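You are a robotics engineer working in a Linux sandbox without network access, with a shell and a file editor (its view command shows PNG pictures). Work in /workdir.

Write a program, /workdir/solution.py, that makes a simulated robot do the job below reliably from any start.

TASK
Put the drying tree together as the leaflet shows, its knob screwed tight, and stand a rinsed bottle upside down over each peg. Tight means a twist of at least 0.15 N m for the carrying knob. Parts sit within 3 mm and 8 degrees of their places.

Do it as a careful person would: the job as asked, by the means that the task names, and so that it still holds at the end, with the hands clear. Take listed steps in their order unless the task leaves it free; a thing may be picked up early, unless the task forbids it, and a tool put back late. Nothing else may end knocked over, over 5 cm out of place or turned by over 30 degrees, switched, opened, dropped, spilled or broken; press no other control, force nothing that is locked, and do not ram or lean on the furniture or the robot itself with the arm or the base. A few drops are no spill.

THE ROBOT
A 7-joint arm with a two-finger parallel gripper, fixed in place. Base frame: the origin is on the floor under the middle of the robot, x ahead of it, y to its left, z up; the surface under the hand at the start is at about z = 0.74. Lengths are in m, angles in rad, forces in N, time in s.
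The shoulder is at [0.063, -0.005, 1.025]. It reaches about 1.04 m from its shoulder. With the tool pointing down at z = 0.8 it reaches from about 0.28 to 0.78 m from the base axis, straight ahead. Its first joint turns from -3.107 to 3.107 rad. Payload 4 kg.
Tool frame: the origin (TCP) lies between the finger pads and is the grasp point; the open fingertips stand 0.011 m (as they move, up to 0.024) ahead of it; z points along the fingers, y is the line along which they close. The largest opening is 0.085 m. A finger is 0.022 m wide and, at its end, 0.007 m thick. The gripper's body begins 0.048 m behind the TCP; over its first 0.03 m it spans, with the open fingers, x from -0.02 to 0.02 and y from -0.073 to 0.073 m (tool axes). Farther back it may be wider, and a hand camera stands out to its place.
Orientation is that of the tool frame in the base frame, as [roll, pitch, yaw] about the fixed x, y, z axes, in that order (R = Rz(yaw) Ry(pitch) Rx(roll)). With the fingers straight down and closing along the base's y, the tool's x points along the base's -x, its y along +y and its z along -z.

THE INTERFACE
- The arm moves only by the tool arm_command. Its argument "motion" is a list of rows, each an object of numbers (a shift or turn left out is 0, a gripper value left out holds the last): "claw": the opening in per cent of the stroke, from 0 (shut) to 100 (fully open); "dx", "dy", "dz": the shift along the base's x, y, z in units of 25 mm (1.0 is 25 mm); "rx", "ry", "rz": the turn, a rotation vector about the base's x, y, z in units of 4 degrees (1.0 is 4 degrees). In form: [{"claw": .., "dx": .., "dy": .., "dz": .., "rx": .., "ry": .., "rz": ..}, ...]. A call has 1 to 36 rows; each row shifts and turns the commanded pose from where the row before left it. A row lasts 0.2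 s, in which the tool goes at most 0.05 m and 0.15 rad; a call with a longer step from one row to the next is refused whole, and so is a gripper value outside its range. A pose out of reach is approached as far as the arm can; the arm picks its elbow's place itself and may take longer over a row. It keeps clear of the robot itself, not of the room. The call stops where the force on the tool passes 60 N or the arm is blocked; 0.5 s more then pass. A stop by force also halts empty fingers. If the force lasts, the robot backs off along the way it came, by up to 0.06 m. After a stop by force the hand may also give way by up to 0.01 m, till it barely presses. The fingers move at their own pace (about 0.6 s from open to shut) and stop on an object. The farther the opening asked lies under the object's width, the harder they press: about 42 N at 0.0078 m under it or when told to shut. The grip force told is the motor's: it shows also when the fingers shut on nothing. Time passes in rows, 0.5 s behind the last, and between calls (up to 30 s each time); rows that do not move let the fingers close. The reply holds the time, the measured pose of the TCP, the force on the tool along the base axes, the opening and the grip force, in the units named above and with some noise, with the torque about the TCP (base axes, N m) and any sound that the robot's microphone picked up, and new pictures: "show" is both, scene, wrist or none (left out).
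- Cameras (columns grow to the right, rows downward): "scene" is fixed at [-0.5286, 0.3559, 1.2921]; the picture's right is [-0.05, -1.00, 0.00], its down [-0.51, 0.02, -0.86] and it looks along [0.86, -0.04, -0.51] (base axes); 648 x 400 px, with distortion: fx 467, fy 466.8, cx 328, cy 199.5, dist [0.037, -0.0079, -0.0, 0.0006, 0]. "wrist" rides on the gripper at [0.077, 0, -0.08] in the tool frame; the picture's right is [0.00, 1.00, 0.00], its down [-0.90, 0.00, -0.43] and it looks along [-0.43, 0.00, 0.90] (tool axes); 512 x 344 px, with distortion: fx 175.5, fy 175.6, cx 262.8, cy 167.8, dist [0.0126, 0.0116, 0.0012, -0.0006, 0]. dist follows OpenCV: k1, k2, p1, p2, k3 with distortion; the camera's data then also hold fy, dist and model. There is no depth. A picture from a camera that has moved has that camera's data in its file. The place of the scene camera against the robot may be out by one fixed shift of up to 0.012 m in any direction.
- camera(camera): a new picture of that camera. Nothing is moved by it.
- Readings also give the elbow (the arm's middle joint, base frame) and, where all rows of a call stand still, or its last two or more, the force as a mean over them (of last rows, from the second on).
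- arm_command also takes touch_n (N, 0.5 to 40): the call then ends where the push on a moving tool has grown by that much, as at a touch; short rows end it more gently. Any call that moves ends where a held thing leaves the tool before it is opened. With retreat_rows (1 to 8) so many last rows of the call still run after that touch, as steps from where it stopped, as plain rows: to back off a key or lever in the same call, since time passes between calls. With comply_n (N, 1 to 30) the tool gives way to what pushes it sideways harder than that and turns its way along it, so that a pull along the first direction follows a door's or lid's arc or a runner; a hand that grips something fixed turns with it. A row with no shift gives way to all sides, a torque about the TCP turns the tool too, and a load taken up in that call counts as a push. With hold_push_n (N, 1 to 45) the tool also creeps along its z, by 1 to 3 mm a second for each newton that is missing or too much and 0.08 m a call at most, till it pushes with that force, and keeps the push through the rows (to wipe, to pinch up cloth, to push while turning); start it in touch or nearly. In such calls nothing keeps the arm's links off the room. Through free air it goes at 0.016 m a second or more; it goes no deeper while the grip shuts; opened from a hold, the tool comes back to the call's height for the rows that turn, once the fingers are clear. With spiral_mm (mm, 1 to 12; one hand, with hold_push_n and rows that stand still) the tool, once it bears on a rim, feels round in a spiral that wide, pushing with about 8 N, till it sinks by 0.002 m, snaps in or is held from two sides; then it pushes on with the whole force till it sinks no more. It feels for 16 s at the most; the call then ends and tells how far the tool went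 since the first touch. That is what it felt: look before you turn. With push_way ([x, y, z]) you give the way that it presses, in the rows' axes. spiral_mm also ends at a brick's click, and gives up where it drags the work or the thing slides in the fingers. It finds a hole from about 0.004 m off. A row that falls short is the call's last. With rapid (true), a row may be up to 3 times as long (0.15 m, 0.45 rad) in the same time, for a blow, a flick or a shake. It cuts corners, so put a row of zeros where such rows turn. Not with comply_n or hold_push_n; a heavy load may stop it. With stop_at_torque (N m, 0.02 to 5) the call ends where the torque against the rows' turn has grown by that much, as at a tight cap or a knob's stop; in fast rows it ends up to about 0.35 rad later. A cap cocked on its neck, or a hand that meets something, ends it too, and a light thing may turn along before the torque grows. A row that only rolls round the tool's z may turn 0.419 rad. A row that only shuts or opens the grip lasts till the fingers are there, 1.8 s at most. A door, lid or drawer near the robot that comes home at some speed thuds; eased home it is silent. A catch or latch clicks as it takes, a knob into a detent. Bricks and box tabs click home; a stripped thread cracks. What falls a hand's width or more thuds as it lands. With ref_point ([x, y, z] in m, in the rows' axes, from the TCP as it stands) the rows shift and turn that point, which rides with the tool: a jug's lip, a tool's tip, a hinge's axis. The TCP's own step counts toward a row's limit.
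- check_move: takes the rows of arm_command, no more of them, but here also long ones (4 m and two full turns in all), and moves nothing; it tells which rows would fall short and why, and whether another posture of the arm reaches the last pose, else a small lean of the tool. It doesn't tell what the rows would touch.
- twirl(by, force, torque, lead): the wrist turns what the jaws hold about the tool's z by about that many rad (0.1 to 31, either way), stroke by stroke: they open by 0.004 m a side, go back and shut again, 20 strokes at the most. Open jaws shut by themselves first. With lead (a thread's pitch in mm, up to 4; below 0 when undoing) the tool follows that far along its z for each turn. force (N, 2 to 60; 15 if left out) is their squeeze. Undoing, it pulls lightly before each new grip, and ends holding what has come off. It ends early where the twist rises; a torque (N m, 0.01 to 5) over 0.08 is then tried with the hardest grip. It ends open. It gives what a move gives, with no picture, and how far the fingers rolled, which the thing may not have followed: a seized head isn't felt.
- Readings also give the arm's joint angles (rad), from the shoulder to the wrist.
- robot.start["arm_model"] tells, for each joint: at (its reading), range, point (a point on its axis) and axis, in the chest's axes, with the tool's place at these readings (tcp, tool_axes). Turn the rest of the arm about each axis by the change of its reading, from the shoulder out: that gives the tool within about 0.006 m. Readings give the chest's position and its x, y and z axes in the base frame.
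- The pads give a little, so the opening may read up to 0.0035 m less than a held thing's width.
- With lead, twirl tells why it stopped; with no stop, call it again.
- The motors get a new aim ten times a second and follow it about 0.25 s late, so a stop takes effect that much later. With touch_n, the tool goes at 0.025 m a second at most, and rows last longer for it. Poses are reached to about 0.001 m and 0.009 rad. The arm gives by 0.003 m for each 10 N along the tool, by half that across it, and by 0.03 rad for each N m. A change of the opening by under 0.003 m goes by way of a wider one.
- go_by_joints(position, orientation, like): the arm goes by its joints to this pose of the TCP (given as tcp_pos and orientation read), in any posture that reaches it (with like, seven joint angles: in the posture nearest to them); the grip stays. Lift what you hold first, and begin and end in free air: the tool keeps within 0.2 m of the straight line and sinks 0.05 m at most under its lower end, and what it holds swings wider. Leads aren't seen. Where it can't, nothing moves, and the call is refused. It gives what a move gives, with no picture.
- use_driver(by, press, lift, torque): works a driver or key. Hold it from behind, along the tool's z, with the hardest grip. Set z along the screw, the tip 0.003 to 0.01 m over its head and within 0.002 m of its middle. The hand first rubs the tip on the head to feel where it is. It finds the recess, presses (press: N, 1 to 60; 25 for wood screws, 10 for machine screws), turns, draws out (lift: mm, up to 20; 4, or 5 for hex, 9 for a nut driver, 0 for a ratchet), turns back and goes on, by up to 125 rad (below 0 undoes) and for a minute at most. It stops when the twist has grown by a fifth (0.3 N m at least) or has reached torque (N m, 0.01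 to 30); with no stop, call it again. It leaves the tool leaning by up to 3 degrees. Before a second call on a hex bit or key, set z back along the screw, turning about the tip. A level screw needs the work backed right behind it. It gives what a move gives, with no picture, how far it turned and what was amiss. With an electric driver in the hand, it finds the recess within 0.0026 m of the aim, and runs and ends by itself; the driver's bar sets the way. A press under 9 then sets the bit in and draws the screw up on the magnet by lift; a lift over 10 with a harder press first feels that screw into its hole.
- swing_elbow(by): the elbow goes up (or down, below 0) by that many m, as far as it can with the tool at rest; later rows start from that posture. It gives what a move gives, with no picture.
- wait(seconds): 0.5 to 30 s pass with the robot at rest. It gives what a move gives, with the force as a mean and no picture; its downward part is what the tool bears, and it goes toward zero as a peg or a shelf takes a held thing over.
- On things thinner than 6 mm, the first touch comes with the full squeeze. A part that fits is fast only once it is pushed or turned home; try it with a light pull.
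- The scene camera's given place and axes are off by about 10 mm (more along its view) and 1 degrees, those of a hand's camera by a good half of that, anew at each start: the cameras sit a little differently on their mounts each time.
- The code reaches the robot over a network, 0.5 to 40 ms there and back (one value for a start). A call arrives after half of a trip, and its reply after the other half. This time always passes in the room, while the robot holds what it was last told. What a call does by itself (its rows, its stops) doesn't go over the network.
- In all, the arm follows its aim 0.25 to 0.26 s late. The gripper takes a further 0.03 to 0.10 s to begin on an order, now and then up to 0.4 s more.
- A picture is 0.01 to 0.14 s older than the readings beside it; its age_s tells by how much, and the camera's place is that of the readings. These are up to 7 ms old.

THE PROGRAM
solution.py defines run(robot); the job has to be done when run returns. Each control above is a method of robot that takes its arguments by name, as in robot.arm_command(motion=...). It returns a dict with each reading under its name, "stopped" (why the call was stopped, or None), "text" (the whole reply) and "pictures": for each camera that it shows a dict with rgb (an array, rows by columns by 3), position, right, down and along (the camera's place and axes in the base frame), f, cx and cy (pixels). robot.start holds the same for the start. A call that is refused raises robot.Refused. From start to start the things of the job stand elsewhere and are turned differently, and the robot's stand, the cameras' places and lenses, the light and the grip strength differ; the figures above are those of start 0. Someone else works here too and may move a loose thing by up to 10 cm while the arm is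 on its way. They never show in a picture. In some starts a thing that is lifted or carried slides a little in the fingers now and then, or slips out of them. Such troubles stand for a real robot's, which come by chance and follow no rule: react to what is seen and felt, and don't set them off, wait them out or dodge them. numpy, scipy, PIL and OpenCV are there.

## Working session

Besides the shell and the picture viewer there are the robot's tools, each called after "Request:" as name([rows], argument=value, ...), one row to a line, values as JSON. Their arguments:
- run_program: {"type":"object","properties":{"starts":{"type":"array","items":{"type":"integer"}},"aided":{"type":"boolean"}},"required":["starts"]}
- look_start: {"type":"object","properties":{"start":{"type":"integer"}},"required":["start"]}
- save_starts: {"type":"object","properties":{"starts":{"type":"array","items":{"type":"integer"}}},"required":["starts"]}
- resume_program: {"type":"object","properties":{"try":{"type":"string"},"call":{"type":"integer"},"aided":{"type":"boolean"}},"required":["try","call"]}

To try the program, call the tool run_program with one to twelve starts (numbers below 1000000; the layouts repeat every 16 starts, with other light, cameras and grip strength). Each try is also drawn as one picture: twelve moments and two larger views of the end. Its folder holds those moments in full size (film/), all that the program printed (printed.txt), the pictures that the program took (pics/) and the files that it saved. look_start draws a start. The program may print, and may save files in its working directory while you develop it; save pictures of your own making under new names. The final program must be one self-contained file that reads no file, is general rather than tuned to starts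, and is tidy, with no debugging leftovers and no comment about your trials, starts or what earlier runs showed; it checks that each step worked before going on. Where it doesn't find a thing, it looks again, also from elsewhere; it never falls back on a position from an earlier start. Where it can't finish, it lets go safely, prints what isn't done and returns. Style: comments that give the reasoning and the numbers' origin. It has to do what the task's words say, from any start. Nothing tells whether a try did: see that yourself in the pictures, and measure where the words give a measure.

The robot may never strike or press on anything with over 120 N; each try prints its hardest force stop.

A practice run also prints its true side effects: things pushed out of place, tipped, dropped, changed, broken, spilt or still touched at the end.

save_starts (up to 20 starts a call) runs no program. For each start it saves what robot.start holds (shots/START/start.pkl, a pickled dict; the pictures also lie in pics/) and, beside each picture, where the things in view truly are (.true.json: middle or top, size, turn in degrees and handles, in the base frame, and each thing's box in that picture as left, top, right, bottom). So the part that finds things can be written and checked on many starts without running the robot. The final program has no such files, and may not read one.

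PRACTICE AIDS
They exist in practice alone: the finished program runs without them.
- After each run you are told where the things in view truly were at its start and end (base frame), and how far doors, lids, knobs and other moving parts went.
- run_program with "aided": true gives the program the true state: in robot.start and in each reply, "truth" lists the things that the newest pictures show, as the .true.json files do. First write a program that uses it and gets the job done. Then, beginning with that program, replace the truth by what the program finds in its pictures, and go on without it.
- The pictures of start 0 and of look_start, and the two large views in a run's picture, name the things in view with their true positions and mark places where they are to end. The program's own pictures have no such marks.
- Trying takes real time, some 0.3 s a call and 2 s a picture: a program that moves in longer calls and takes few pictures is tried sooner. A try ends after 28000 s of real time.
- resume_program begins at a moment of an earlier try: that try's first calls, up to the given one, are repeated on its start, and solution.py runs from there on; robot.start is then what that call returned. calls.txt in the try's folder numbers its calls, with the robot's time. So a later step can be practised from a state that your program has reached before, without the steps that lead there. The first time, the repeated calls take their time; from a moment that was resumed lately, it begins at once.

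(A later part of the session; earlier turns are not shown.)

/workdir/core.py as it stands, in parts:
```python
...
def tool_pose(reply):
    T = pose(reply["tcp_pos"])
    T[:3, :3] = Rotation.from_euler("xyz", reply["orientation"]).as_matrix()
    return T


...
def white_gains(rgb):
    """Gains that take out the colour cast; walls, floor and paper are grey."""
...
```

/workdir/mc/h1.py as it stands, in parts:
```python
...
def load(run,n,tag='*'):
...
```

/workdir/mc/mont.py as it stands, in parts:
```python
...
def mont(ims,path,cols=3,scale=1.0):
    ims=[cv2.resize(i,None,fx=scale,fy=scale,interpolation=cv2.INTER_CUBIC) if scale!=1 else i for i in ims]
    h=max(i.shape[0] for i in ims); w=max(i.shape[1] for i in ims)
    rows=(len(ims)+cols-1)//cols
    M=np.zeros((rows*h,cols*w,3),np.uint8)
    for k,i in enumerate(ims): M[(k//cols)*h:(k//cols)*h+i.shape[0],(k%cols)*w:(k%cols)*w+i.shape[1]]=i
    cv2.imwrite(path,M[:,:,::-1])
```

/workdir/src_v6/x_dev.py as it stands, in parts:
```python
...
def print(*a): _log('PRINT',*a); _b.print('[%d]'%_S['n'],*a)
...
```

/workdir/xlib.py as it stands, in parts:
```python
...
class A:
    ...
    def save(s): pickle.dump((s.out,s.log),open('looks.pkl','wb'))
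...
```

```bash
cd /workdir; cat h1.py mont.py | head -80; cat src/30_eye.py
```

```text
from dv import *
import glob,sys
SH={x.name:x for x in NAMES.values()}
def reply(run,n):
    r=pickle.load(open(f'runs/{run}/r_{n:03d}.pkl','rb')); r['pictures']['wrist']['rgb']=cv2.imdecode(r['pictures']['wrist']['rgb'],1); return r
def load(run,n,tag='*'):
    L=sorted(glob.glob(f'runs/{run}/st_*_{tag}.pkl'),key=lambda f:abs(int(f.split('st_')[-1][:3])-n-0.1))
    s=pickle.load(open(L[0],'rb')); r=reply(run,n)
    eye=Eye(r['pictures']['wrist']['rgb']); eye.gains=s['gains']; eye.mount=s['mount']; eye.calibrated=True
    v=View(r,eye); things=[];held=None
    for nm,T,m,h in s['things']:
        t=Thing(SH[nm],T); t.place=m or None; things.append(t)
        if h: held=t; t.T=v.tool@s['hold']
    return s,eye,v,things,held
import sys,pickle,numpy as np,cv2
def mont(ims,path,cols=3,scale=1.0):
    ims=[cv2.resize(i,None,fx=scale,fy=scale,interpolation=cv2.INTER_CUBIC) if scale!=1 else i for i in ims]
    h=max(i.shape[0] for i in ims); w=max(i.shape[1] for i in ims)
    rows=(len(ims)+cols-1)//cols
    M=np.zeros((rows*h,cols*w,3),np.uint8)
    for k,i in enumerate(ims): M[(k//cols)*h:(k//cols)*h+i.shape[0],(k%cols)*w:(k%cols)*w+i.shape[1]]=i
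    cv2.imwrite(path,M[:,:,::-1])

# --------------------------------------------------------------------------
# Seeing. Everything is measured with the hand camera, by laying the outline
# of a part's model over the edges in one or more pictures.
# --------------------------------------------------------------------------

# Weights of red, green and blue in which a paint may be brighter than what
# lies round it. Bare steel mirrors the room, and white in shade is darker than
# the dish, so their edges may go either way. White is redder than a bottle.
CONTRAST = {"green": [(-1, 1, 0)], "blue": [(-1, 0, 1)], "red": [(1, -1, 0)],
            "grey": [(-0.7, 0, 1)], "dark": [(0, -1, 0)], "steel": [(0, 1, 0), (0, -1, 0)],
            "white": [(-0.3, 0, 1), (0.3, 0, -1), (1, 0, -1)]}
# Edge points lie 2 px apart and are good to about 0.3 px, but neighbours err
# alike. This figure weighs them against what is known beforehand.
EDGE_NOISE = 1.2
FREE = 1.0  # spread of a coordinate that is not known beforehand

# Points on an outline (base axes), the outward normals there (picture axes)
# and the paint of each.
Outline = namedtuple("Outline", "points normals paints")


def tool_pose(reply):
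    T = pose(reply["tcp_pos"])
    T[:3, :3] = Rotation.from_euler("xyz", reply["orientation"]).as_matrix()
    return T


def fill(image, corners, value):
    """Paint the convex hull of these picture points."""
    hull = cv2.convexHull(np.round(np.clip(corners, -4000, 4000) * 8).astype(np.int32))
    cv2.fillConvexPoly(image, hull, value, cv2.LINE_8, 3)


def pick(image, q, outside=0):
    """The pixels of an image at picture points q."""
    col, row = np.round(np.clip(q, -1, 10000)).astype(int).T
    inside = (col >= 0) & (col < image.shape[1]) & (row >= 0) & (row < image.shape[0])
    values = np.full(len(q), outside, image.dtype)
    values[inside] = image[row[inside], col[inside]]
    return values


def white_gains(rgb):
    """Gains that take out the colour cast; walls, floor and paper are grey."""
    pixels = rgb.reshape(-1, 3).astype(float) + 1
    top, low = pixels.max(1), pixels.min(1)
    grey = pixels[(top < 1.25 * low) & (low > 70) & (top < 245)]
    if len(grey) < 2000:
        return np.ones(3)
    return 1 / np.median(grey / grey.mean(1, keepdims=True), axis=0)


class View:
    """One picture of the hand camera, freed of distortion and colour cast."""

    def __init__(self, reply, eye):
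        picture = reply["pictures"]["wrist"]
        self.eye, self.tool, self.width = eye, tool_pose(reply), reply["gripper_width"]
        self.given = pose(picture["position"])
        self.given[:3, :3] = np.array([picture[k] for k in ("right", "down", "along")]).T
        self.f = np.array([picture["f"], picture.get("fy", picture["f"])])
        self.centre = np.array([picture["cx"], picture["cy"]])
        K = np.eye(3)
        K[[0, 1], [0, 1]], K[:2, 2] = self.f, self.centre
        rows, cols = picture["rgb"].shape[:2]
        x, y = cv2.initUndistortRectifyMap(K, np.array(picture.get("dist", np.zeros(5))), None,
                                           K, (cols, rows), cv2.CV_32FC1)
        # Overexposed pixels have no cast; the cap keeps them white.
        rgb = np.minimum(picture["rgb"] * eye.gains, 255 * eye.gains.min()).astype(np.float32)
        self.rgb = cv2.remap(rgb, x, y, cv2.INTER_CUBIC, borderMode=cv2.BORDER_REPLICATE)
        self.framed = (x > 3) & (x < cols - 4) & (y > 3) & (y < rows - 4)
        r, g, b = np.moveaxis(np.maximum(cv2.GaussianBlur(self.rgb, (0, 0), 0.7), 0) + 4, 2, 0)
        # Ratios of the channels, so that light and shade matter little.
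        even = abs(2 * g - r - b) < 0.25 * g
        self.masks = {
            "green": (g > 1.25 * r) & (g > 1.08 * b) & (g > 22),
            "blue": (b > 1.3 * r) & (b > 1.08 * g) & (b > 45),
            # Glare turns red into pink, which is bluer than wood.
            "red": ((r > 1.9 * g) & (r > 1.7 * b) | (r > 1.15 * g) & (b > g) & (r > b)) & (r > 35),
            "white": (r < 1.22 * b) & (b < 1.3 * r) & even & (g > 55),
            "wood": (r > 1.13 * g) & (r < 1.6 * g) & (g > 1.08 * b) & (g < 1.7 * b) & (r > 45),
        }
        # What may lie just inside a part's outline: anything that stands on the
        # dish, and white that the wood's light has tinted by up to a third.
        self.insides = {**self.masks, "grey": ~self.masks["wood"],
                        "white": (r < 1.33 * b) & (b < 1.3 * r) & even & (g > 55)}
        self.guessed = {}
        self.behind_load = np.zeros_like(self.framed)
        self.place()

    def place(self):
        """Apply the camera's mounting error, and mask what the hand hides."""
        self.camera = self.given @ self.eye.mount
        self.origin = self.camera[:3, 3]
        hand = np.zeros(self.framed.shape, np.uint8)
        for box in hand_boxes(self.width):
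            fill(hand, self.project(apply(self.tool, box))[0], 1)
        # Until the mount is known, the hand may be some 15 px from there.
        margin = 5 if self.eye.calibrated else 31
        self.open = self.framed & (cv2.dilate(hand, np.ones((margin, margin))) == 0)

    def project(self, points):
        """Picture points and depths. Points behind the lens fall far outside."""
        local = (points - self.origin) @ self.camera[:3, :3]
        depth = local[..., 2]
        return local[..., :2] / np.maximum(depth, 1e-3)[..., None] * self.f + self.centre, depth

    def cut(self, paint, xs, ys, height):
        """A paint's mask as seen on a level plane, and where that is in view."""
        grid = np.stack(np.broadcast_arrays(xs[None], ys[:, None], TABLE + height), -1)
        q = np.clip(self.project(grid)[0], -9, 9999).astype(np.float32)
        seen = cv2.remap(np.uint8(self.open & ~self.behind_load), q, None, cv2.INTER_NEAREST) > 0
        return cv2.remap(self.masks[paint].astype(np.float32), q, None, cv2.INTER_LINEAR), seen

    def cover(self, thing, others):
        """Per pixel, how near another thing comes that could hide this one.
        Against the same paint no edge shows, so that counts as hiding too."""
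        pieces = []
        for other in others:
            for solid in other.shape.solids if other is not thing else ():
                q, depth = self.project(apply(other.T, solid.points))
                if solid.paint != "grey" and depth.min() > 0.01:
                    pieces.append((0.0 if solid.paint == thing.shape.paint else depth.min(), q))
        nearest = np.full(self.open.shape, 9.0, np.float32)
        for depth, q in sorted(pieces, key=lambda piece: -piece[0]):
            fill(nearest, q, float(depth))
        return cv2.erode(nearest, np.ones((5, 5)))

    def outline(self, thing, cover, creases=True):
        """The points of a thing's outline that this picture should show."""
        lines, own = [], {}
        for solid in thing.shape.solids:
            points = apply(thing.T, solid.points)
            q, depth = self.project(points)
            if depth.min() > 0.01 and solid.paint in (thing.shape.paint, creases and "dark"):
                fill(own.setdefault(solid.paint, np.zeros(cover.shape, np.uint8)), q, 1)
                hull = cv2.convexHull(q.astype(np.float32), returnPoints=False)[:, 0]
                lines.append((points[np.r_[hull, hull[0]]], solid.paint, True))
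        for crease in thing.shape.creases if creases else ():
            points = apply(thing.T, crease.points)
            sight = self.origin - points.mean(0)
            facing = np.array(crease.faces) @ thing.T[:3, :3].T @ sight / norm(sight)
            if facing.min() > 0.12 and self.project(points)[1].min() > 0.01:
                lines.append((points, crease.paint, False))
        found = [(np.zeros((0, 3)), np.zeros((0, 2)), np.zeros(0, str))]
        for points, paint, is_hull in lines:
            q = self.project(points)[0]
            sides = np.diff(q, axis=0)
            lengths = norm(sides) + 1e-9
            ends = np.r_[0, np.cumsum(lengths)]
            along = np.arange(1, min(ends[-1], 4000), 2.0)
            k = np.searchsorted(ends, along) - 1
            part = (along - ends[k]) / lengths[k]
            samples = points[k] + part[:, None] * (points[k + 1] - points[k])
            normals = sides[k, ::-1] * (1, -1) / lengths[k, None]
            at, depth = self.project(samples)
            normals[np.sum(normals * (at - q[:-1].mean(0)), 1) < -0.1] *= -1
            keep = pick(self.open, at) & (pick(cover, at) > depth)
            if is_hull:
                keep &= pick(own[paint], at + 2 * normals) == 0
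            else:  # corners are rounded by the blur
                keep &= np.minimum(part, 1 - part) * lengths[k] > 1.5
            found.append((samples[keep], normals[keep], np.full(keep.sum(), paint)))
        return Outline(*map(np.concatenate, zip(*found)))

    def edges(self, outline, reach):
        """How far along its normal each point's edge lies (px; NaN: none)."""
        step = 0.25 if reach < 5 else 0.5
        offsets = np.arange(-reach - 2, reach + 2.01, step)
        at = self.project(outline.points)[0]
        probes = at[:, None] + offsets[None, :, None] * outline.normals[:, None]
        fall = np.zeros(probes.shape[:2])
        for paint in set(outline.paints):
            rows = outline.paints == paint
            profile = cv2.remap(self.rgb, np.float32(probes[rows]), None, cv2.INTER_LINEAR,
                                borderMode=cv2.BORDER_REPLICATE)
            slope = -gaussian_filter1d(profile, 2.5, axis=1, order=1) / step
            fall[rows] = np.max(slope @ np.transpose(CONTRAST[paint]), axis=2)
        before, here, after = fall[:, :-2], fall[:, 1:-1], fall[:, 2:]
        inner = offsets[1:-1]
        # The steepest fall wins, a near one sooner than a far one. Grain
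        # alone stays under about 3 grey levels per pixel.
        peak = (here >= before) & (here >= after) & (here > 4) & (abs(inner) <= reach)
        best = np.argmax(peak * here * np.exp(-0.5 * (inner / reach) ** 2), axis=1)
        rows = np.arange(len(best))
        a, b, c = before[rows, best], here[rows, best], after[rows, best]
        fine = 0.5 * (a - c) / np.minimum(a - 2 * b + c, -1e-6)
        return np.where(peak[rows, best], inner[best] + step * np.clip(fine, -1, 1), np.nan)

    def slopes(self, outline):
        """Change of each point's place along its normal (px) per m of shift."""
        at, depth = self.project(outline.points)
        n = outline.normals
        local = np.c_[n * self.f, -np.sum(n * (at - self.centre), 1)] / depth[:, None]
        return local @ self.camera[:3, :3].T

    def match(self, thing, others):
        """How many outline points are in view, and the share of them that
        have an edge within 1.3 px, with the right paint inside it."""
        line = self.outline(thing, self.cover(thing, others), creases=False)
        if len(line.points) == 0:
            return 0, 0.0
        at, mask = self.project(line.points)[0], self.insides[thing.shape.paint]
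        painted = pick(mask, at - 1.5 * line.normals) | pick(mask, at - 3 * line.normals)
        return len(at), float(np.mean(painted & (abs(self.edges(line, 3)) < 1.3)))

    def closeness(self, thing, others):
        """A finer measure, from 0 to 1, of how well the outline lies on edges."""
        miss = self.edges(self.outline(thing, self.cover(thing, others), creases=False), 3)
        return np.nansum(np.exp(-miss ** 2)) / max(len(miss), 1)

    def guesses(self, shape):
        """Rough poses (score, pose) of such parts, the best first."""
        if shape.name not in self.guessed:
            found = [guess for rest in shape.rests for guess in self.footprints(shape, *rest)]
            self.guessed[shape.name] = sorted(found, key=lambda guess: -guess[0])
        return self.guessed[shape.name]

    def footprints(self, shape, tilt, height, cuts):
        """Where level cuts show the footprint of a part that rests so. Beyond
        55 degrees from straight down the cuts are too smeared."""
        cell, span = 0.003, 1.43 * (self.origin[2] - TABLE)
        xs, ys = (np.arange(c - span, c + span, cell) for c in self.origin[:2])
        masks, seen = zip(*(self.cut(shape.paint, xs, ys, z) for z in cuts))
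        # What is not in view counts neither for nor much against.
        image = np.float32(np.where(np.all(seen, 0), np.min(masks, 0), 0.35))
        if image.max() < 0.9:
            return []
        lying = 0 < tilt < np.pi
        period = 360 if lying else 90 if shape.paint == "green" else 1
        poses, best, which = [], np.zeros_like(image), np.zeros(image.shape, int)
        for angle in np.arange(0, period, 10 if lying else 5) * DEG:
            T = yawed(angle) @ pose(UP * height, (0, tilt, 0))
            poses.append(shifted(T, -Thing(shape, T).middle() * (1, 1, 0)))
            score = cv2.filter2D(image, -1, footprint(shape, poses[-1], cell),
                                 borderType=cv2.BORDER_REPLICATE)
            which[score > best] = len(poses) - 1
            best = np.maximum(best, score)
        tops = (best > 0.42) & (best == cv2.dilate(best, np.ones((9, 9))))
        return [(best[row, col], shifted(poses[which[row, col]], (xs[col], ys[row], TABLE)))
                for row, col in np.argwhere(tops)]


def footprint(shape, T, cell):
    """A template of a part's outline from above: positive inside, negative in
    a 9 mm band round it, so that a perfect match scores 1."""
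    pieces = [apply(T, solid.points)[:, :2] / cell for solid in shape.solids]
    half = int(abs(np.concatenate(pieces)).max() + 0.012 / cell)
    inside = np.zeros((2 * half + 1, 2 * half + 1), np.uint8)
    for piece in pieces:
        fill(inside, piece + half, 1)
    distance = cv2.distanceTransform(1 - inside, cv2.DIST_L2, 3) * cell
    band = (distance > 0.003) & (distance <= 0.012)
    return np.float32(inside / inside.sum() - band / band.sum())


class Eye:
    """The hand camera, with what is known of its error."""

    def __init__(self, first_picture):
        self.gains = white_gains(first_picture)
        self.mount = np.eye(4)  # true camera pose in the given one
        self.calibrated = False

    def fit(self, sightings, others, reaches=(6, 4, 2, 2), mount=False, creases=True):
        """Move things until their outlines lie on the pictures' edges.

        sightings lists (thing, views, spread), where spread says how well the
        present pose is known: six figures, shift and turn in base axes, or a
        6 x 6 covariance. With mount, the camera's mounting error is fitted too.
        Edges are sought within fewer and fewer pixels, as reaches lists."""
        views = {view for _, seen_in, _ in sightings for view in seen_in}
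        priors = [thing.T for thing, _, _ in sightings]
        covers = {(thing, view): view.cover(thing, others)
                  for thing, seen_in, _ in sightings for view in seen_in}
        size = 6 * len(sightings) + 6
        for reach in reaches:
            stiffness, pull = np.zeros((size, size)), np.zeros(size)
            rows, misses = [], []
            for i, (thing, seen_in, spread) in enumerate(sightings):
                block = slice(6 * i, 6 * i + 6)
                known = inverse(spread if np.ndim(spread) == 2 else np.diag(np.square(spread)))
                pull[block] = known @ difference(thing.T, priors[i])
                stiffness[block, block] = known
                if thing.shape.turns == 0 or not creases and thing.shape.paint != "green":
                    spin = np.r_[0, 0, 0, thing.T[:3, 2]]  # shows in no outline
                    stiffness[block, block] += 1e7 * np.outer(spin, spin)
                for view in seen_in:
                    line = view.outline(thing, covers[thing, view], creases)
                    miss = view.edges(line, reach)
                    g = view.slopes(line)
                    J = np.zeros((len(g), size))
                    J[:, block] = np.c_[g, np.cross(line.points - thing.T[:3, 3], g)]
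                    if mount:
                        axes = view.camera[:3, :3]
                        J[:, -6:] = -np.c_[g @ axes, np.cross(line.points - view.origin, g) @ axes]
                    rows.append(J[~np.isnan(miss)])
                    misses.append(miss[~np.isnan(miss)])
            # The task puts the mounting error at some 6 mm and 0.6 degrees.
            known = np.diag(np.repeat([0.008, 0.012], 3) ** -2.0)
            stiffness[-6:, -6:] = known
            pull[-6:] = known @ difference(self.mount, np.eye(4))
            J, miss = np.concatenate(rows), np.concatenate(misses)
            step = np.zeros(size)
            for _ in range(5):  # reweighting, so that stray edges count little
                weight = 1 / (1 + ((miss - J @ step) / (reach / 4)) ** 2) / EDGE_NOISE ** 2
                step = np.linalg.solve(stiffness + J.T @ (J * weight[:, None]),
                                       pull + J.T @ (weight * miss))
            for i, (thing, _, _) in enumerate(sightings):
                thing.T = nudged(thing.T, step[6 * i:6 * i + 6])
            if mount:
                self.mount = self.mount @ pose(step[-6:-3], step[-3:])
                for view in views:
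                    view.place()

    def fit_turn(self, things, views, others):
        """Find how a round part's square post or bore is turned, along with
        what sits on it: try the whole quarter turn about the first thing's
        axis, and take the angle at which most lines meet an edge."""
        covers = {(thing, view): view.cover(thing, others) for thing in things for view in views}
        starts = [thing.T for thing in things]

        def turn(angle):
            for thing, T in zip(things, starts):
                thing.T = starts[0] @ yawed(angle) @ inverse(starts[0]) @ T

        def score(angle):
            turn(angle)
            miss = np.concatenate([view.edges(view.outline(thing, cover), 2)
                                   for (thing, view), cover in covers.items()])
            return np.nansum(np.exp(-(miss / 0.8) ** 2)) - 0.5 * len(miss)

        turn(max(np.arange(-45, 45, 3) * DEG, key=score))
```

```bash
cd /workdir; python3 - <<'E'
import cv2,numpy as np
from mont import mont
ims=[]
for n in ['002','006','009','012','014','017','020','022','026','030','061','064']:
    im=cv2.imread(f'runs/019_start4035/pics/{n}_wrist.png'); cv2.putText(im,n,(5,20),0,0.7,(0,255,255),2); ims.append(im)
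rows=[np.hstack(ims[i:i+3]) for i in range(0,12,3)]
cv2.imwrite('v/a1.png',np.vstack(rows))
E
```

```text
(no output)
```

View /workdir/v/a1.png

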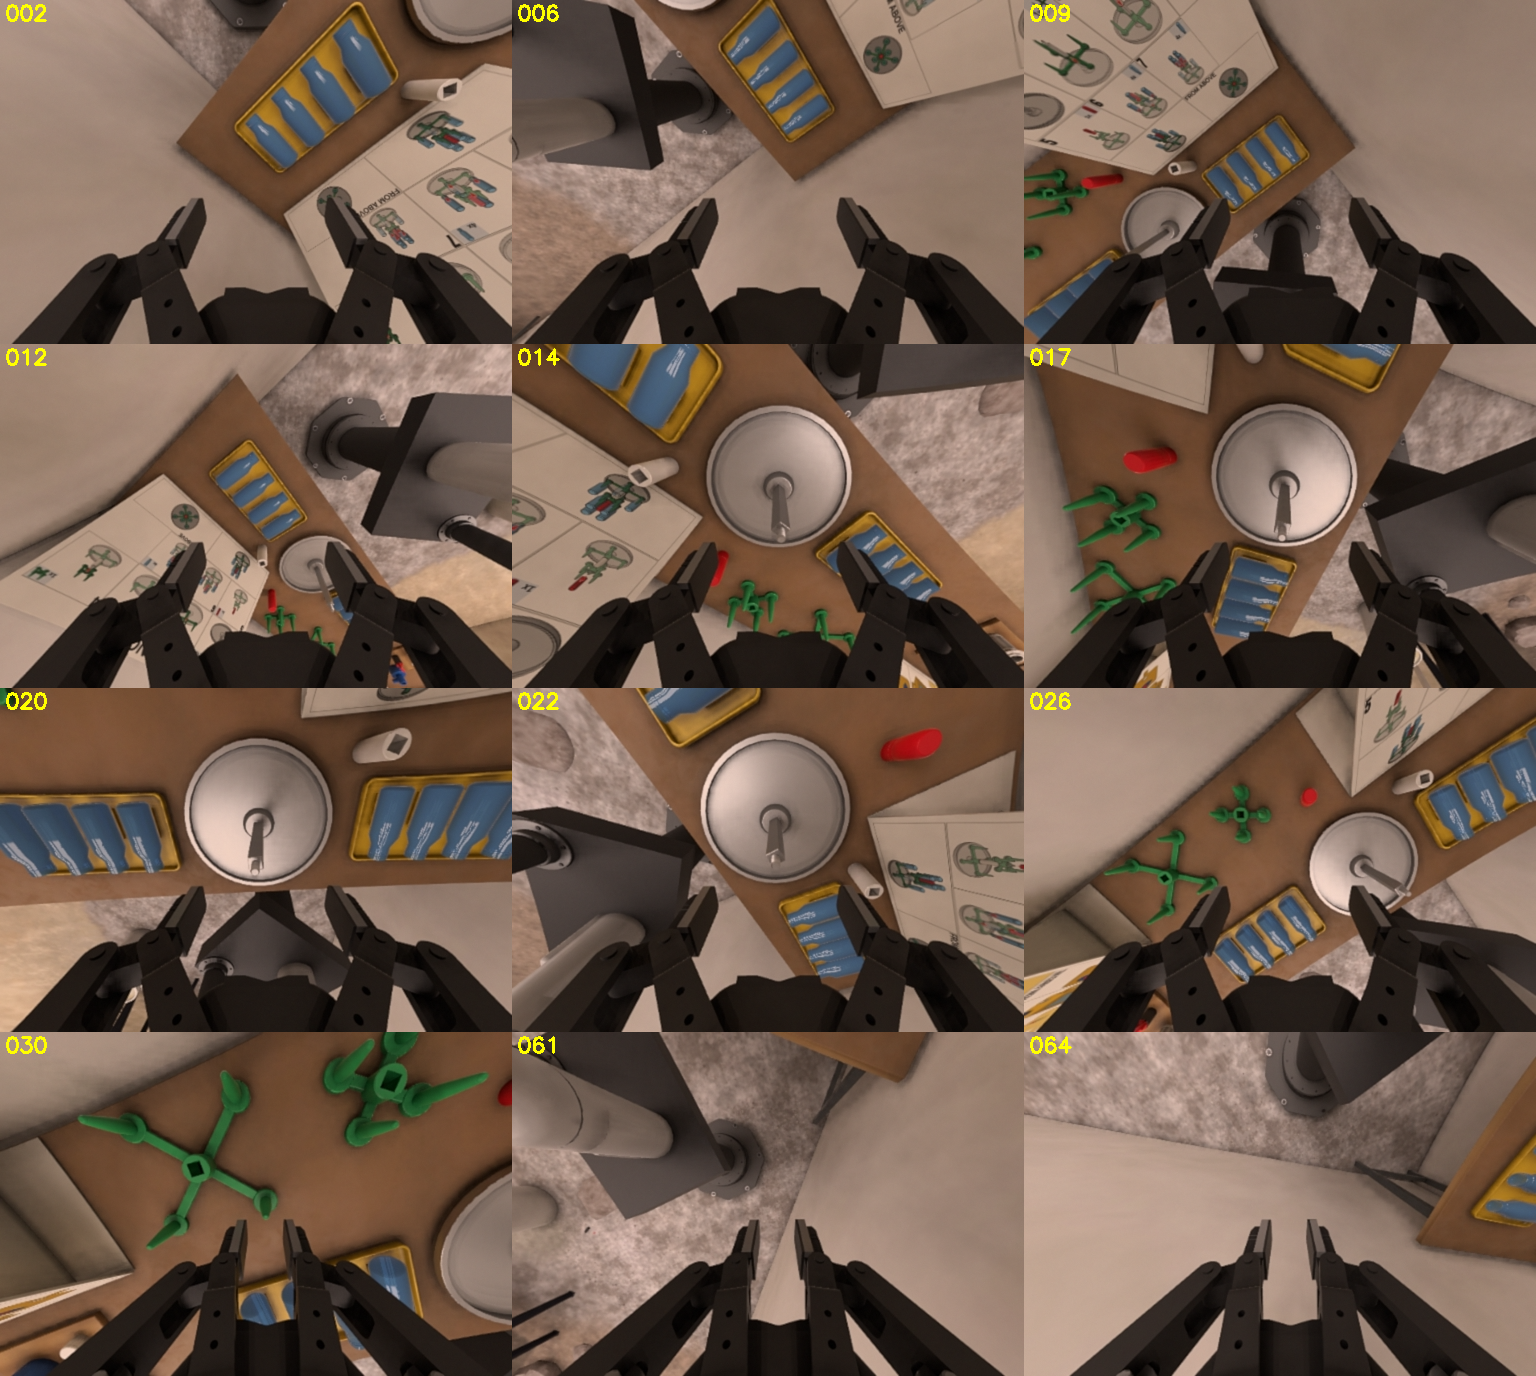

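```bash
cd /workdir; cat dv.py | head -40; python3 - <<'E'
from dv import *
import json,glob
im=cv2.imread('runs/019_start4035/pics/000_wrist.png')[:,:,::-1]
print('gains',white_gains(im))
for name,(x,y) in dict(wall=(60,120),wall2=(200,250),wood=(215,135),paper=(480,150),floor=(190,30),hand=(260,320)).items():
    p=im[y-3:y+4,x-3:x+4].reshape(-1,3).mean(0); print(name,p.round(), (p/p.mean()).round(3), round(p.max()/p.min(),3))
px=im.reshape(-1,3).astype(float)+1
top,low=px.max(1),px.min(1)
print(np.sum((top<1.25*low)&(low>70)&(top<245)))
E
ls shots | wc -l; ls shots | tr '\n' ' '; ls runs | wc -l
```

```text
from core import *
from mont import mont
import pickle,time
def wrapped(angle, period=2 * np.pi):
    return (angle + period / 2) % period - period / 2
np.set_printoptions(precision=2,suppress=True,linewidth=170)
NAMES={'drip dish':DISH,'large peg star':LARGE_STAR,'small peg star':SMALL_STAR,'spacer sleeve':SLEEVE,'carrying knob':KNOB,'rinsed bottle':BOTTLE}
def truth_things(tr):
    out=[]
    for t in tr:
        sh=NAMES.get(t['name'])
        if not sh: continue
        c=np.array(t['centre'])
        if sh is BOTTLE and t['tilt']>45:
            T=pose((c[0],c[1],.7635),UP*(t['yaw']+90)*DEG)@pose(turn=(0,np.pi/2,0))@pose((0,0,-.055))
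        else: T=pose((c[0],c[1],t['foot_top_z'][0]),UP*t['yaw']*DEG)
        out.append(Thing(sh,T))
    return out
def draw(view,things,k=2,hand=True):
    im=cv2.resize(np.clip(view.rgb,0,255).astype(np.uint8),None,fx=k,fy=k,interpolation=cv2.INTER_CUBIC).copy()
    if hand:
        cs,_=cv2.findContours(cv2.resize(view.open.astype(np.uint8),None,fx=k,fy=k),cv2.RETR_LIST,cv2.CHAIN_APPROX_SIMPLE); cv2.drawContours(im,cs,-1,(255,255,0),1)
    for t in things:
        l=view.outline(t,view.cover(t,things))
        if not len(l.points): continue
        e=view.edges(l,3)
        for q,m in zip(view.project(l.points)[0],e):
            cv2.circle(im,tuple(((q+.5)*k*8-4).astype(int)),6,(255,0,255) if abs(m)<1.3 else (255,0,0),-1,cv2.LINE_AA,3)
    return im
gains [0.97 1.   1.04]
wall [152. 129. 114.] [1.16 0.98 0.87] 1.334
wall2 [149. 125. 110.] [1.16 0.97 0.86] 1.352
wood [101.  68.  45.] [1.42 0.95 0.63] 2.251
paper [177. 151. 131.] [1.16 0.99 0.86] 1.353
floor [147. 124. 114.] [1.15 0.97 0.89] 1.291
hand [35. 28. 24.] [1.21 0.97 0.82] 1.472
2684
16
0 1 10 11 12 13 14 15 2 3 4 5 6 7 8 9 106
```

Request:
save_starts(starts=[500000,500001,500002,500003,500004,500005,500006,500007,500008,500009,500010,500011,500012,500013,500014,500015,500016,500017,500018,500019])

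```text
shots/500000: start.pkl, pics/000_scene.true.json, pics/000_wrist.true.json
shots/500001: start.pkl, pics/000_scene.true.json, pics/000_wrist.true.json
shots/500002: start.pkl, pics/000_scene.true.json, pics/000_wrist.true.json
shots/500003: start.pkl, pics/000_scene.true.json, pics/000_wrist.true.json
shots/500004: start.pkl, pics/000_scene.true.json, pics/000_wrist.true.json
shots/500005: start.pkl, pics/000_scene.true.json, pics/000_wrist.true.json
shots/500006: start.pkl, pics/000_scene.true.json, pics/000_wrist.true.json
shots/500007: start.pkl, pics/000_scene.true.json, pics/000_wrist.true.json
shots/500008: start.pkl, pics/000_scene.true.json, pics/000_wrist.true.json
shots/500009: start.pkl, pics/000_scene.true.json, pics/000_wrist.true.json
shots/500010: start.pkl, pics/000_scene.true.json, pics/000_wrist.true.json
shots/500011: start.pkl, pics/000_scene.true.json, pics/000_wrist.true.json
shots/500012: start.pkl, pics/000_scene.true.json, pics/000_wrist.true.json
shots/500013: start.pkl, pics/000_scene.true.json, pics/000_wrist.true.json
shots/500014: start.pkl, pics/000_scene.true.json, pics/000_wrist.true.json
shots/500015: start.pkl, pics/000_scene.true.json, pics/000_wrist.true.json
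shots/500016: start.pkl, pics/000_scene.true.json, pics/000_wrist.true.json
shots/500017: start.pkl, pics/000_scene.true.json, pics/000_wrist.true.json
shots/500018: start.pkl, pics/000_scene.true.json, pics/000_wrist.true.json
shots/500019: start.pkl, pics/000_scene.true.json, pics/000_wrist.true.json
```

Request:
save_starts(starts=[500020,500021,500022,500023,500024,500025,500026,500027,500028,500029,500030,500031,500032,500033,500034,500035,500036,500037,500038,500039])

```text
shots/500020: start.pkl, pics/000_scene.true.json, pics/000_wrist.true.json
shots/500021: start.pkl, pics/000_scene.true.json, pics/000_wrist.true.json
shots/500022: start.pkl, pics/000_scene.true.json, pics/000_wrist.true.json
shots/500023: start.pkl, pics/000_scene.true.json, pics/000_wrist.true.json
shots/500024: start.pkl, pics/000_scene.true.json, pics/000_wrist.true.json
shots/500025: start.pkl, pics/000_scene.true.json, pics/000_wrist.true.json
shots/500026: start.pkl, pics/000_scene.true.json, pics/000_wrist.true.json
shots/500027: start.pkl, pics/000_scene.true.json, pics/000_wrist.true.json
shots/500028: start.pkl, pics/000_scene.true.json, pics/000_wrist.true.json
shots/500029: start.pkl, pics/000_scene.true.json, pics/000_wrist.true.json
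shots/500030: start.pkl, pics/000_scene.true.json, pics/000_wrist.true.json
shots/500031: start.pkl, pics/000_scene.true.json, pics/000_wrist.true.json
shots/500032: start.pkl, pics/000_scene.true.json, pics/000_wrist.true.json
shots/500033: start.pkl, pics/000_scene.true.json, pics/000_wrist.true.json
shots/500034: start.pkl, pics/000_scene.true.json, pics/000_wrist.true.json
shots/500035: start.pkl, pics/000_scene.true.json, pics/000_wrist.true.json
shots/500036: start.pkl, pics/000_scene.true.json, pics/000_wrist.true.json
shots/500037: start.pkl, pics/000_scene.true.json, pics/000_wrist.true.json
shots/500038: start.pkl, pics/000_scene.true.json, pics/000_wrist.true.json
shots/500039: start.pkl, pics/000_scene.true.json, pics/000_wrist.true.json
```

Request:
save_starts(starts=[500040,500041,500042,500043,500044,500045,500046,500047,500048,500049,500050,500051,500052,500053,500054,500055,500056,500057,500058,500059])

```text
shots/500040: start.pkl, pics/000_scene.true.json, pics/000_wrist.true.json
shots/500041: start.pkl, pics/000_scene.true.json, pics/000_wrist.true.json
shots/500042: start.pkl, pics/000_scene.true.json, pics/000_wrist.true.json
shots/500043: start.pkl, pics/000_scene.true.json, pics/000_wrist.true.json
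shots/500044: start.pkl, pics/000_scene.true.json, pics/000_wrist.true.json
shots/500045: start.pkl, pics/000_scene.true.json, pics/000_wrist.true.json
shots/500046: start.pkl, pics/000_scene.true.json, pics/000_wrist.true.json
shots/500047: start.pkl, pics/000_scene.true.json, pics/000_wrist.true.json
shots/500048: start.pkl, pics/000_scene.true.json, pics/000_wrist.true.json
shots/500049: start.pkl, pics/000_scene.true.json, pics/000_wrist.true.json
shots/500050: start.pkl, pics/000_scene.true.json, pics/000_wrist.true.json
shots/500051: start.pkl, pics/000_scene.true.json, pics/000_wrist.true.json
shots/500052: start.pkl, pics/000_scene.true.json, pics/000_wrist.true.json
shots/500053: start.pkl, pics/000_scene.true.json, pics/000_wrist.true.json
shots/500054: start.pkl, pics/000_scene.true.json, pics/000_wrist.true.json
shots/500055: start.pkl, pics/000_scene.true.json, pics/000_wrist.true.json
shots/500056: start.pkl, pics/000_scene.true.json, pics/000_wrist.true.json
shots/500057: start.pkl, pics/000_scene.true.json, pics/000_wrist.true.json
shots/500058: start.pkl, pics/000_scene.true.json, pics/000_wrist.true.json
shots/500059: start.pkl, pics/000_scene.true.json, pics/000_wrist.true.json
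```

Request:
save_starts(starts=[500060,500061,500062,500063,500064,500065,500066,500067,500068,500069,500070,500071,500072,500073,500074,500075,500076,500077,500078,500079])

```text
shots/500060: start.pkl, pics/000_scene.true.json, pics/000_wrist.true.json
shots/500061: start.pkl, pics/000_scene.true.json, pics/000_wrist.true.json
shots/500062: start.pkl, pics/000_scene.true.json, pics/000_wrist.true.json
shots/500063: start.pkl, pics/000_scene.true.json, pics/000_wrist.true.json
shots/500064: start.pkl, pics/000_scene.true.json, pics/000_wrist.true.json
shots/500065: start.pkl, pics/000_scene.true.json, pics/000_wrist.true.json
shots/500066: start.pkl, pics/000_scene.true.json, pics/000_wrist.true.json
shots/500067: start.pkl, pics/000_scene.true.json, pics/000_wrist.true.json
shots/500068: start.pkl, pics/000_scene.true.json, pics/000_wrist.true.json
shots/500069: start.pkl, pics/000_scene.true.json, pics/000_wrist.true.json
shots/500070: start.pkl, pics/000_scene.true.json, pics/000_wrist.true.json
shots/500071: start.pkl, pics/000_scene.true.json, pics/000_wrist.true.json
shots/500072: start.pkl, pics/000_scene.true.json, pics/000_wrist.true.json
shots/500073: start.pkl, pics/000_scene.true.json, pics/000_wrist.true.json
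shots/500074: start.pkl, pics/000_scene.true.json, pics/000_wrist.true.json
shots/500075: start.pkl, pics/000_scene.true.json, pics/000_wrist.true.json
shots/500076: start.pkl, pics/000_scene.true.json, pics/000_wrist.true.json
shots/500077: start.pkl, pics/000_scene.true.json, pics/000_wrist.true.json
shots/500078: start.pkl, pics/000_scene.true.json, pics/000_wrist.true.json
shots/500079: start.pkl, pics/000_scene.true.json, pics/000_wrist.true.json
```

Request:
save_starts(starts=[500080,500081,500082,500083,500084,500085,500086,500087,500088,500089,500090,500091,500092,500093,500094,500095,500096,500097,500098,500099])

```text
shots/500080: start.pkl, pics/000_scene.true.json, pics/000_wrist.true.json
shots/500081: start.pkl, pics/000_scene.true.json, pics/000_wrist.true.json
shots/500082: start.pkl, pics/000_scene.true.json, pics/000_wrist.true.json
shots/500083: start.pkl, pics/000_scene.true.json, pics/000_wrist.true.json
shots/500084: start.pkl, pics/000_scene.true.json, pics/000_wrist.true.json
shots/500085: start.pkl, pics/000_scene.true.json, pics/000_wrist.true.json
shots/500086: start.pkl, pics/000_scene.true.json, pics/000_wrist.true.json
shots/500087: start.pkl, pics/000_scene.true.json, pics/000_wrist.true.json
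shots/500088: start.pkl, pics/000_scene.true.json, pics/000_wrist.true.json
shots/500089: start.pkl, pics/000_scene.true.json, pics/000_wrist.true.json
shots/500090: start.pkl, pics/000_scene.true.json, pics/000_wrist.true.json
shots/500091: start.pkl, pics/000_scene.true.json, pics/000_wrist.true.json
shots/500092: start.pkl, pics/000_scene.true.json, pics/000_wrist.true.json
shots/500093: start.pkl, pics/000_scene.true.json, pics/000_wrist.true.json
shots/500094: start.pkl, pics/000_scene.true.json, pics/000_wrist.true.json
shots/500095: start.pkl, pics/000_scene.true.json, pics/000_wrist.true.json
shots/500096: start.pkl, pics/000_scene.true.json, pics/000_wrist.true.json
shots/500097: start.pkl, pics/000_scene.true.json, pics/000_wrist.true.json
shots/500098: start.pkl, pics/000_scene.true.json, pics/000_wrist.true.json
shots/500099: start.pkl, pics/000_scene.true.json, pics/000_wrist.true.json
```

Request:
save_starts(starts=[500100,500101,500102,500103,500104,500105,500106,500107,500108,500109,500110,500111,500112,500113,500114,500115,500116,500117,500118,500119])

```text
shots/500100: start.pkl, pics/000_scene.true.json, pics/000_wrist.true.json
shots/500101: start.pkl, pics/000_scene.true.json, pics/000_wrist.true.json
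shots/500102: start.pkl, pics/000_scene.true.json, pics/000_wrist.true.json
shots/500103: start.pkl, pics/000_scene.true.json, pics/000_wrist.true.json
shots/500104: start.pkl, pics/000_scene.true.json, pics/000_wrist.true.json
shots/500105: start.pkl, pics/000_scene.true.json, pics/000_wrist.true.json
shots/500106: start.pkl, pics/000_scene.true.json, pics/000_wrist.true.json
shots/500107: start.pkl, pics/000_scene.true.json, pics/000_wrist.true.json
shots/500108: start.pkl, pics/000_scene.true.json, pics/000_wrist.true.json
shots/500109: start.pkl, pics/000_scene.true.json, pics/000_wrist.true.json
shots/500110: start.pkl, pics/000_scene.true.json, pics/000_wrist.true.json
shots/500111: start.pkl, pics/000_scene.true.json, pics/000_wrist.true.json
shots/500112: start.pkl, pics/000_scene.true.json, pics/000_wrist.true.json
shots/500113: start.pkl, pics/000_scene.true.json, pics/000_wrist.true.json
shots/500114: start.pkl, pics/000_scene.true.json, pics/000_wrist.true.json
shots/500115: start.pkl, pics/000_scene.true.json, pics/000_wrist.true.json
shots/500116: start.pkl, pics/000_scene.true.json, pics/000_wrist.true.json
shots/500117: start.pkl, pics/000_scene.true.json, pics/000_wrist.true.json
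shots/500118: start.pkl, pics/000_scene.true.json, pics/000_wrist.true.json
shots/500119: start.pkl, pics/000_scene.true.json, pics/000_wrist.true.json
```

Request:
save_starts(starts=[500120,500121,500122,500123,500124,500125,500126,500127,500128,500129,500130,500131,500132,500133,500134,500135,500136,500137,500138,500139])

```text
shots/500120: start.pkl, pics/000_scene.true.json, pics/000_wrist.true.json
shots/500121: start.pkl, pics/000_scene.true.json, pics/000_wrist.true.json
shots/500122: start.pkl, pics/000_scene.true.json, pics/000_wrist.true.json
shots/500123: start.pkl, pics/000_scene.true.json, pics/000_wrist.true.json
shots/500124: start.pkl, pics/000_scene.true.json, pics/000_wrist.true.json
shots/500125: start.pkl, pics/000_scene.true.json, pics/000_wrist.true.json
shots/500126: start.pkl, pics/000_scene.true.json, pics/000_wrist.true.json
shots/500127: start.pkl, pics/000_scene.true.json, pics/000_wrist.true.json
shots/500128: start.pkl, pics/000_scene.true.json, pics/000_wrist.true.json
shots/500129: start.pkl, pics/000_scene.true.json, pics/000_wrist.true.json
shots/500130: start.pkl, pics/000_scene.true.json, pics/000_wrist.true.json
shots/500131: start.pkl, pics/000_scene.true.json, pics/000_wrist.true.json
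shots/500132: start.pkl, pics/000_scene.true.json, pics/000_wrist.true.json
shots/500133: start.pkl, pics/000_scene.true.json, pics/000_wrist.true.json
shots/500134: start.pkl, pics/000_scene.true.json, pics/000_wrist.true.json
shots/500135: start.pkl, pics/000_scene.true.json, pics/000_wrist.true.json
shots/500136: start.pkl, pics/000_scene.true.json, pics/000_wrist.true.json
shots/500137: start.pkl, pics/000_scene.true.json, pics/000_wrist.true.json
shots/500138: start.pkl, pics/000_scene.true.json, pics/000_wrist.true.json
shots/500139: start.pkl, pics/000_scene.true.json, pics/000_wrist.true.json
```

Request:
save_starts(starts=[500140,500141,500142,500143,500144,500145,500146,500147,500148,500149,500150,500151,500152,500153,500154,500155,500156,500157,500158,500159])

```text
shots/500140: start.pkl, pics/000_scene.true.json, pics/000_wrist.true.json
shots/500141: start.pkl, pics/000_scene.true.json, pics/000_wrist.true.json
shots/500142: start.pkl, pics/000_scene.true.json, pics/000_wrist.true.json
shots/500143: start.pkl, pics/000_scene.true.json, pics/000_wrist.true.json
shots/500144: start.pkl, pics/000_scene.true.json, pics/000_wrist.true.json
shots/500145: start.pkl, pics/000_scene.true.json, pics/000_wrist.true.json
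shots/500146: start.pkl, pics/000_scene.true.json, pics/000_wrist.true.json
shots/500147: start.pkl, pics/000_scene.true.json, pics/000_wrist.true.json
shots/500148: start.pkl, pics/000_scene.true.json, pics/000_wrist.true.json
shots/500149: start.pkl, pics/000_scene.true.json, pics/000_wrist.true.json
shots/500150: start.pkl, pics/000_scene.true.json, pics/000_wrist.true.json
shots/500151: start.pkl, pics/000_scene.true.json, pics/000_wrist.true.json
shots/500152: start.pkl, pics/000_scene.true.json, pics/000_wrist.true.json
shots/500153: start.pkl, pics/000_scene.true.json, pics/000_wrist.true.json
shots/500154: start.pkl, pics/000_scene.true.json, pics/000_wrist.true.json
shots/500155: start.pkl, pics/000_scene.true.json, pics/000_wrist.true.json
shots/500156: start.pkl, pics/000_scene.true.json, pics/000_wrist.true.json
shots/500157: start.pkl, pics/000_scene.true.json, pics/000_wrist.true.json
shots/500158: start.pkl, pics/000_scene.true.json, pics/000_wrist.true.json
shots/500159: start.pkl, pics/000_scene.true.json, pics/000_wrist.true.json
```

```bash
cd /workdir; cat > c1.py <<'E'
from dv import *
import glob
def starts():
    out={}
    for f in glob.glob('shots/*/start.pkl'):
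        out[int(f.split('/')[1])]=pickle.load(open(f,'rb'))
    return dict(sorted(out.items()))
def wb(rgb,g0,gate=1.2,its=3):
    px=rgb.reshape(-1,3).astype(float)+1
    ok=px.max(1)<245
    g=g0
    for _ in range(its):
        p=px*g; top,low=p.max(1),p.min(1)
        m=ok&(top<gate*low)&(low>60)
        grey=px[m]; g=1/np.median(grey/grey.mean(1,keepdims=True),axis=0)
    return g,m.sum(),np.median(grey.mean(1))
if __name__=='__main__':
    S=starts(); rows=[]
    for n,s in S.items():
        im=s['pictures']['wrist']['rgb']
        hand=im[310:340,225:300].reshape(-1,3).astype(float).mean(0)
        g0=hand.mean()/hand
        g,c,b=wb(im,g0)
        old=white_gains(im)
        lap=cv2.GaussianBlur(im.astype(np.float32),(0,0),1.5)-im
        grain=np.median(abs(lap[...,1]))*1.48
        rows.append((n,n%16,*hand,*g0,*g,*old,c,b,grain,(im.max(2)>=250).mean()))
    R=np.array(rows); np.save('casts.npy',R)
    np.set_printoptions(precision=3,suppress=True,linewidth=200)
    print('pct',[0,1,5,50,95,99,100])
    for name,v in dict(RB=R[:,10]/R[:,8],GRB=R[:,9]/np.sqrt(R[:,8]*R[:,10]),handRB_over=(R[:,7]/R[:,5])/(R[:,10]/R[:,8]),hand=R[:,2:5].mean(1),count=R[:,14],bright=R[:,15],grain=R[:,16],over=R[:,17],old_over=(R[:,13]/R[:,11])/(R[:,10]/R[:,8])).items():
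        print(name,np.percentile(v,[0,1,5,50,95,99,100]))
    rb=R[:,10]/R[:,8]
    for name,v in dict(RB=rb,GRB=R[:,9]/np.sqrt(R[:,8]*R[:,10]),bright=R[:,15],hand=R[:,2:5].mean(1),grain=R[:,16],over=R[:,17]).items():
        o=np.argsort(v); print(name,'low',[(int(R[i,0]),round(v[i],2)) for i in o[:5]],'high',[(int(R[i,0]),round(v[i],2)) for i in o[-5:]])
E
python3 c1.py; head -20 core.py; cat build.py
```

```text
pct [0, 1, 5, 50, 95, 99, 100]
RB [0.84  0.921 0.96  1.062 1.175 1.25  1.279]
GRB [0.952 0.961 0.968 0.992 1.009 1.019 1.025]
handRB_over [0.943 0.972 0.989 1.026 1.078 1.106 1.173]
hand [ 24.624  26.655  29.752  47.887 153.429 169.716 176.818]
count [ 57549.    59321.    66580.25  88995.   116593.25 123047.75 131871.  ]
bright [110.333 123.333 130.333 152.5   180.417 188.75  194.333]
grain [1.113 1.12  1.156 1.304 1.756 1.941 2.037]
over [0.    0.    0.    0.    0.035 0.076 0.193]
old_over [0.927 0.976 0.997 1.    1.001 1.003 1.02 ]
RB low [(500083, np.float64(0.84)), (500010, np.float64(0.9)), (500127, np.float64(0.93)), (500154, np.float64(0.93)), (500121, np.float64(0.94))] high [(500117, np.float64(1.21)), (500007, np.float64(1.23)), (500013, np.float64(1.24)), (500093, np.float64(1.27)), (500151, np.float64(1.28))]
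GRB low [(500100, np.float64(0.95)), (500109, np.float64(0.95)), (500159, np.float64(0.96)), (500064, np.float64(0.97)), (500068, np.float64(0.97))] high [(3, np.float64(1.02)), (500021, np.float64(1.02)), (500138, np.float64(1.02)), (500058, np.float64(1.02)), (500008, np.float64(1.03))]
bright low [(500148, np.float64(110.33)), (500051, np.float64(122.33)), (500005, np.float64(123.67)), (500146, np.float64(124.33)), (500018, np.float64(124.67))] high [(500071, np.float64(186.67)), (500131, np.float64(187.33)), (0, np.float64(188.0)), (500019, np.float64(191.0)), (500011, np.float64(194.33))]
hand low [(500129, np.float64(24.62)), (500055, np.float64(24.86)), (500002, np.float64(27.25)), (500148, np.float64(27.31)), (500101, np.float64(27.35))] high [(500061, np.float64(163.72)), (500048, np.float64(164.29)), (500062, np.float64(168.67)), (15, np.float64(172.86)), (500098, np.float64(176.82))]
grain low [(500067, np.float64(1.11)), (500122, np.float64(1.12)), (500112, np.float64(1.12)), (500051, np.float64(1.14)), (500140, np.float64(1.14))] high [(500083, np.float64(1.9)), (500024, np.float64(1.91)), (500072, np.float64(1.93)), (500131, np.float64(1.99)), (500008, np.float64(2.04))]
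over low [(6, np.float64(0.0)), (7, np.float64(0.0)), (5, np.float64(0.0)), (15, np.float64(0.0)), (12, np.float64(0.0))] high [(500114, np.float64(0.05)), (500098, np.float64(0.07)), (13, np.float64(0.07)), (500050, np.float64(0.08)), (500083, np.float64(0.19))]
"""Put the bottle drying tree together and stand a bottle over each peg.

The order is the leaflet's: large star, sleeve, small star, knob (screwed
tight), four lower bottles, four upper bottles.

The hand camera finds the bench, the dish and the parts, and is calibrated on
the dish. For each part a grip is chosen with which the arm can both take it
and put it in place. The part is measured again just before it is gripped, in
the fingers, and once it is let go of; it goes down its post or peg by touch.
A step that fails is tried anew from what the pictures then show.
"""
import itertools
from collections import namedtuple
from contextlib import contextmanager, suppress
from functools import lru_cache

import cv2
import numpy as np
from scipy.ndimage import gaussian_filter1d, grey_closing, label
from scipy.sparse.csgraph import dijkstra
import glob,sys
s=''.join(open(f).read() for f in sorted(glob.glob('/workdir/src/[0-8]*.py')))
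s=s.rstrip('\n')+'\n'
open('/workdir/core.py','w').write(s)
if len(sys.argv)>1:
    open('/workdir/solution.py','w').write(s+(open('/workdir/src/'+sys.argv[1]).read() if sys.argv[1]!='final' else ''))
```

```bash
cd /workdir; python3 - <<'E'
from c1 import *
S=starts()
ims=[]
for n in [500083,500148,500151,500098,500010,500100,500008,500011,500050,500129,500055,500061]:
    im=S[n]['pictures']['wrist']['rgb'].copy(); cv2.putText(im,f'{n} L{n%16}',(5,20),0,0.7,(255,255,0),2); ims.append(im)
mont(ims,'v/a2.png',3)
import collections
for k in ('f','cx','cy'):
    v=[s['pictures']['wrist'][k] for s in S.values()]; print(k,np.percentile(v,[0,5,50,95,100]))
print(collections.Counter(s['pictures']['wrist']['rgb'].shape for s in S.values()))
P=[]
for s in S.values():
    p=s['pictures']['wrist']; T=tool_pose(s); P.append(np.r_[(np.array(p['position'])-T[:3,3])@T[:3,:3], np.array(p['along'])@T[:3,:3], np.array(p['right'])@T[:3,:3]])
np.set_printoptions(precision=3)
print(np.percentile(P,[0,5,50,95,100],axis=0))
E
```

```text
f [175.5 175.5 175.5 175.5 175.5]
cx [262.8 262.8 262.8 262.8 262.8]
cy [167.8 167.8 167.8 167.8 167.8]
Counter({(344, 512, 3): 176})
[[ 0.074 -0.001 -0.08  -0.432 -0.002  0.902 -0.002  1.    -0.004]
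 [ 0.076 -0.001 -0.08  -0.432 -0.001  0.902 -0.002  1.    -0.002]
 [ 0.077 -0.    -0.08  -0.43  -0.     0.903  0.     1.     0.   ]
 [ 0.077  0.    -0.079 -0.429  0.002  0.903  0.002  1.     0.001]
 [ 0.079  0.001 -0.075 -0.427  0.004  0.904  0.002  1.     0.002]]
```

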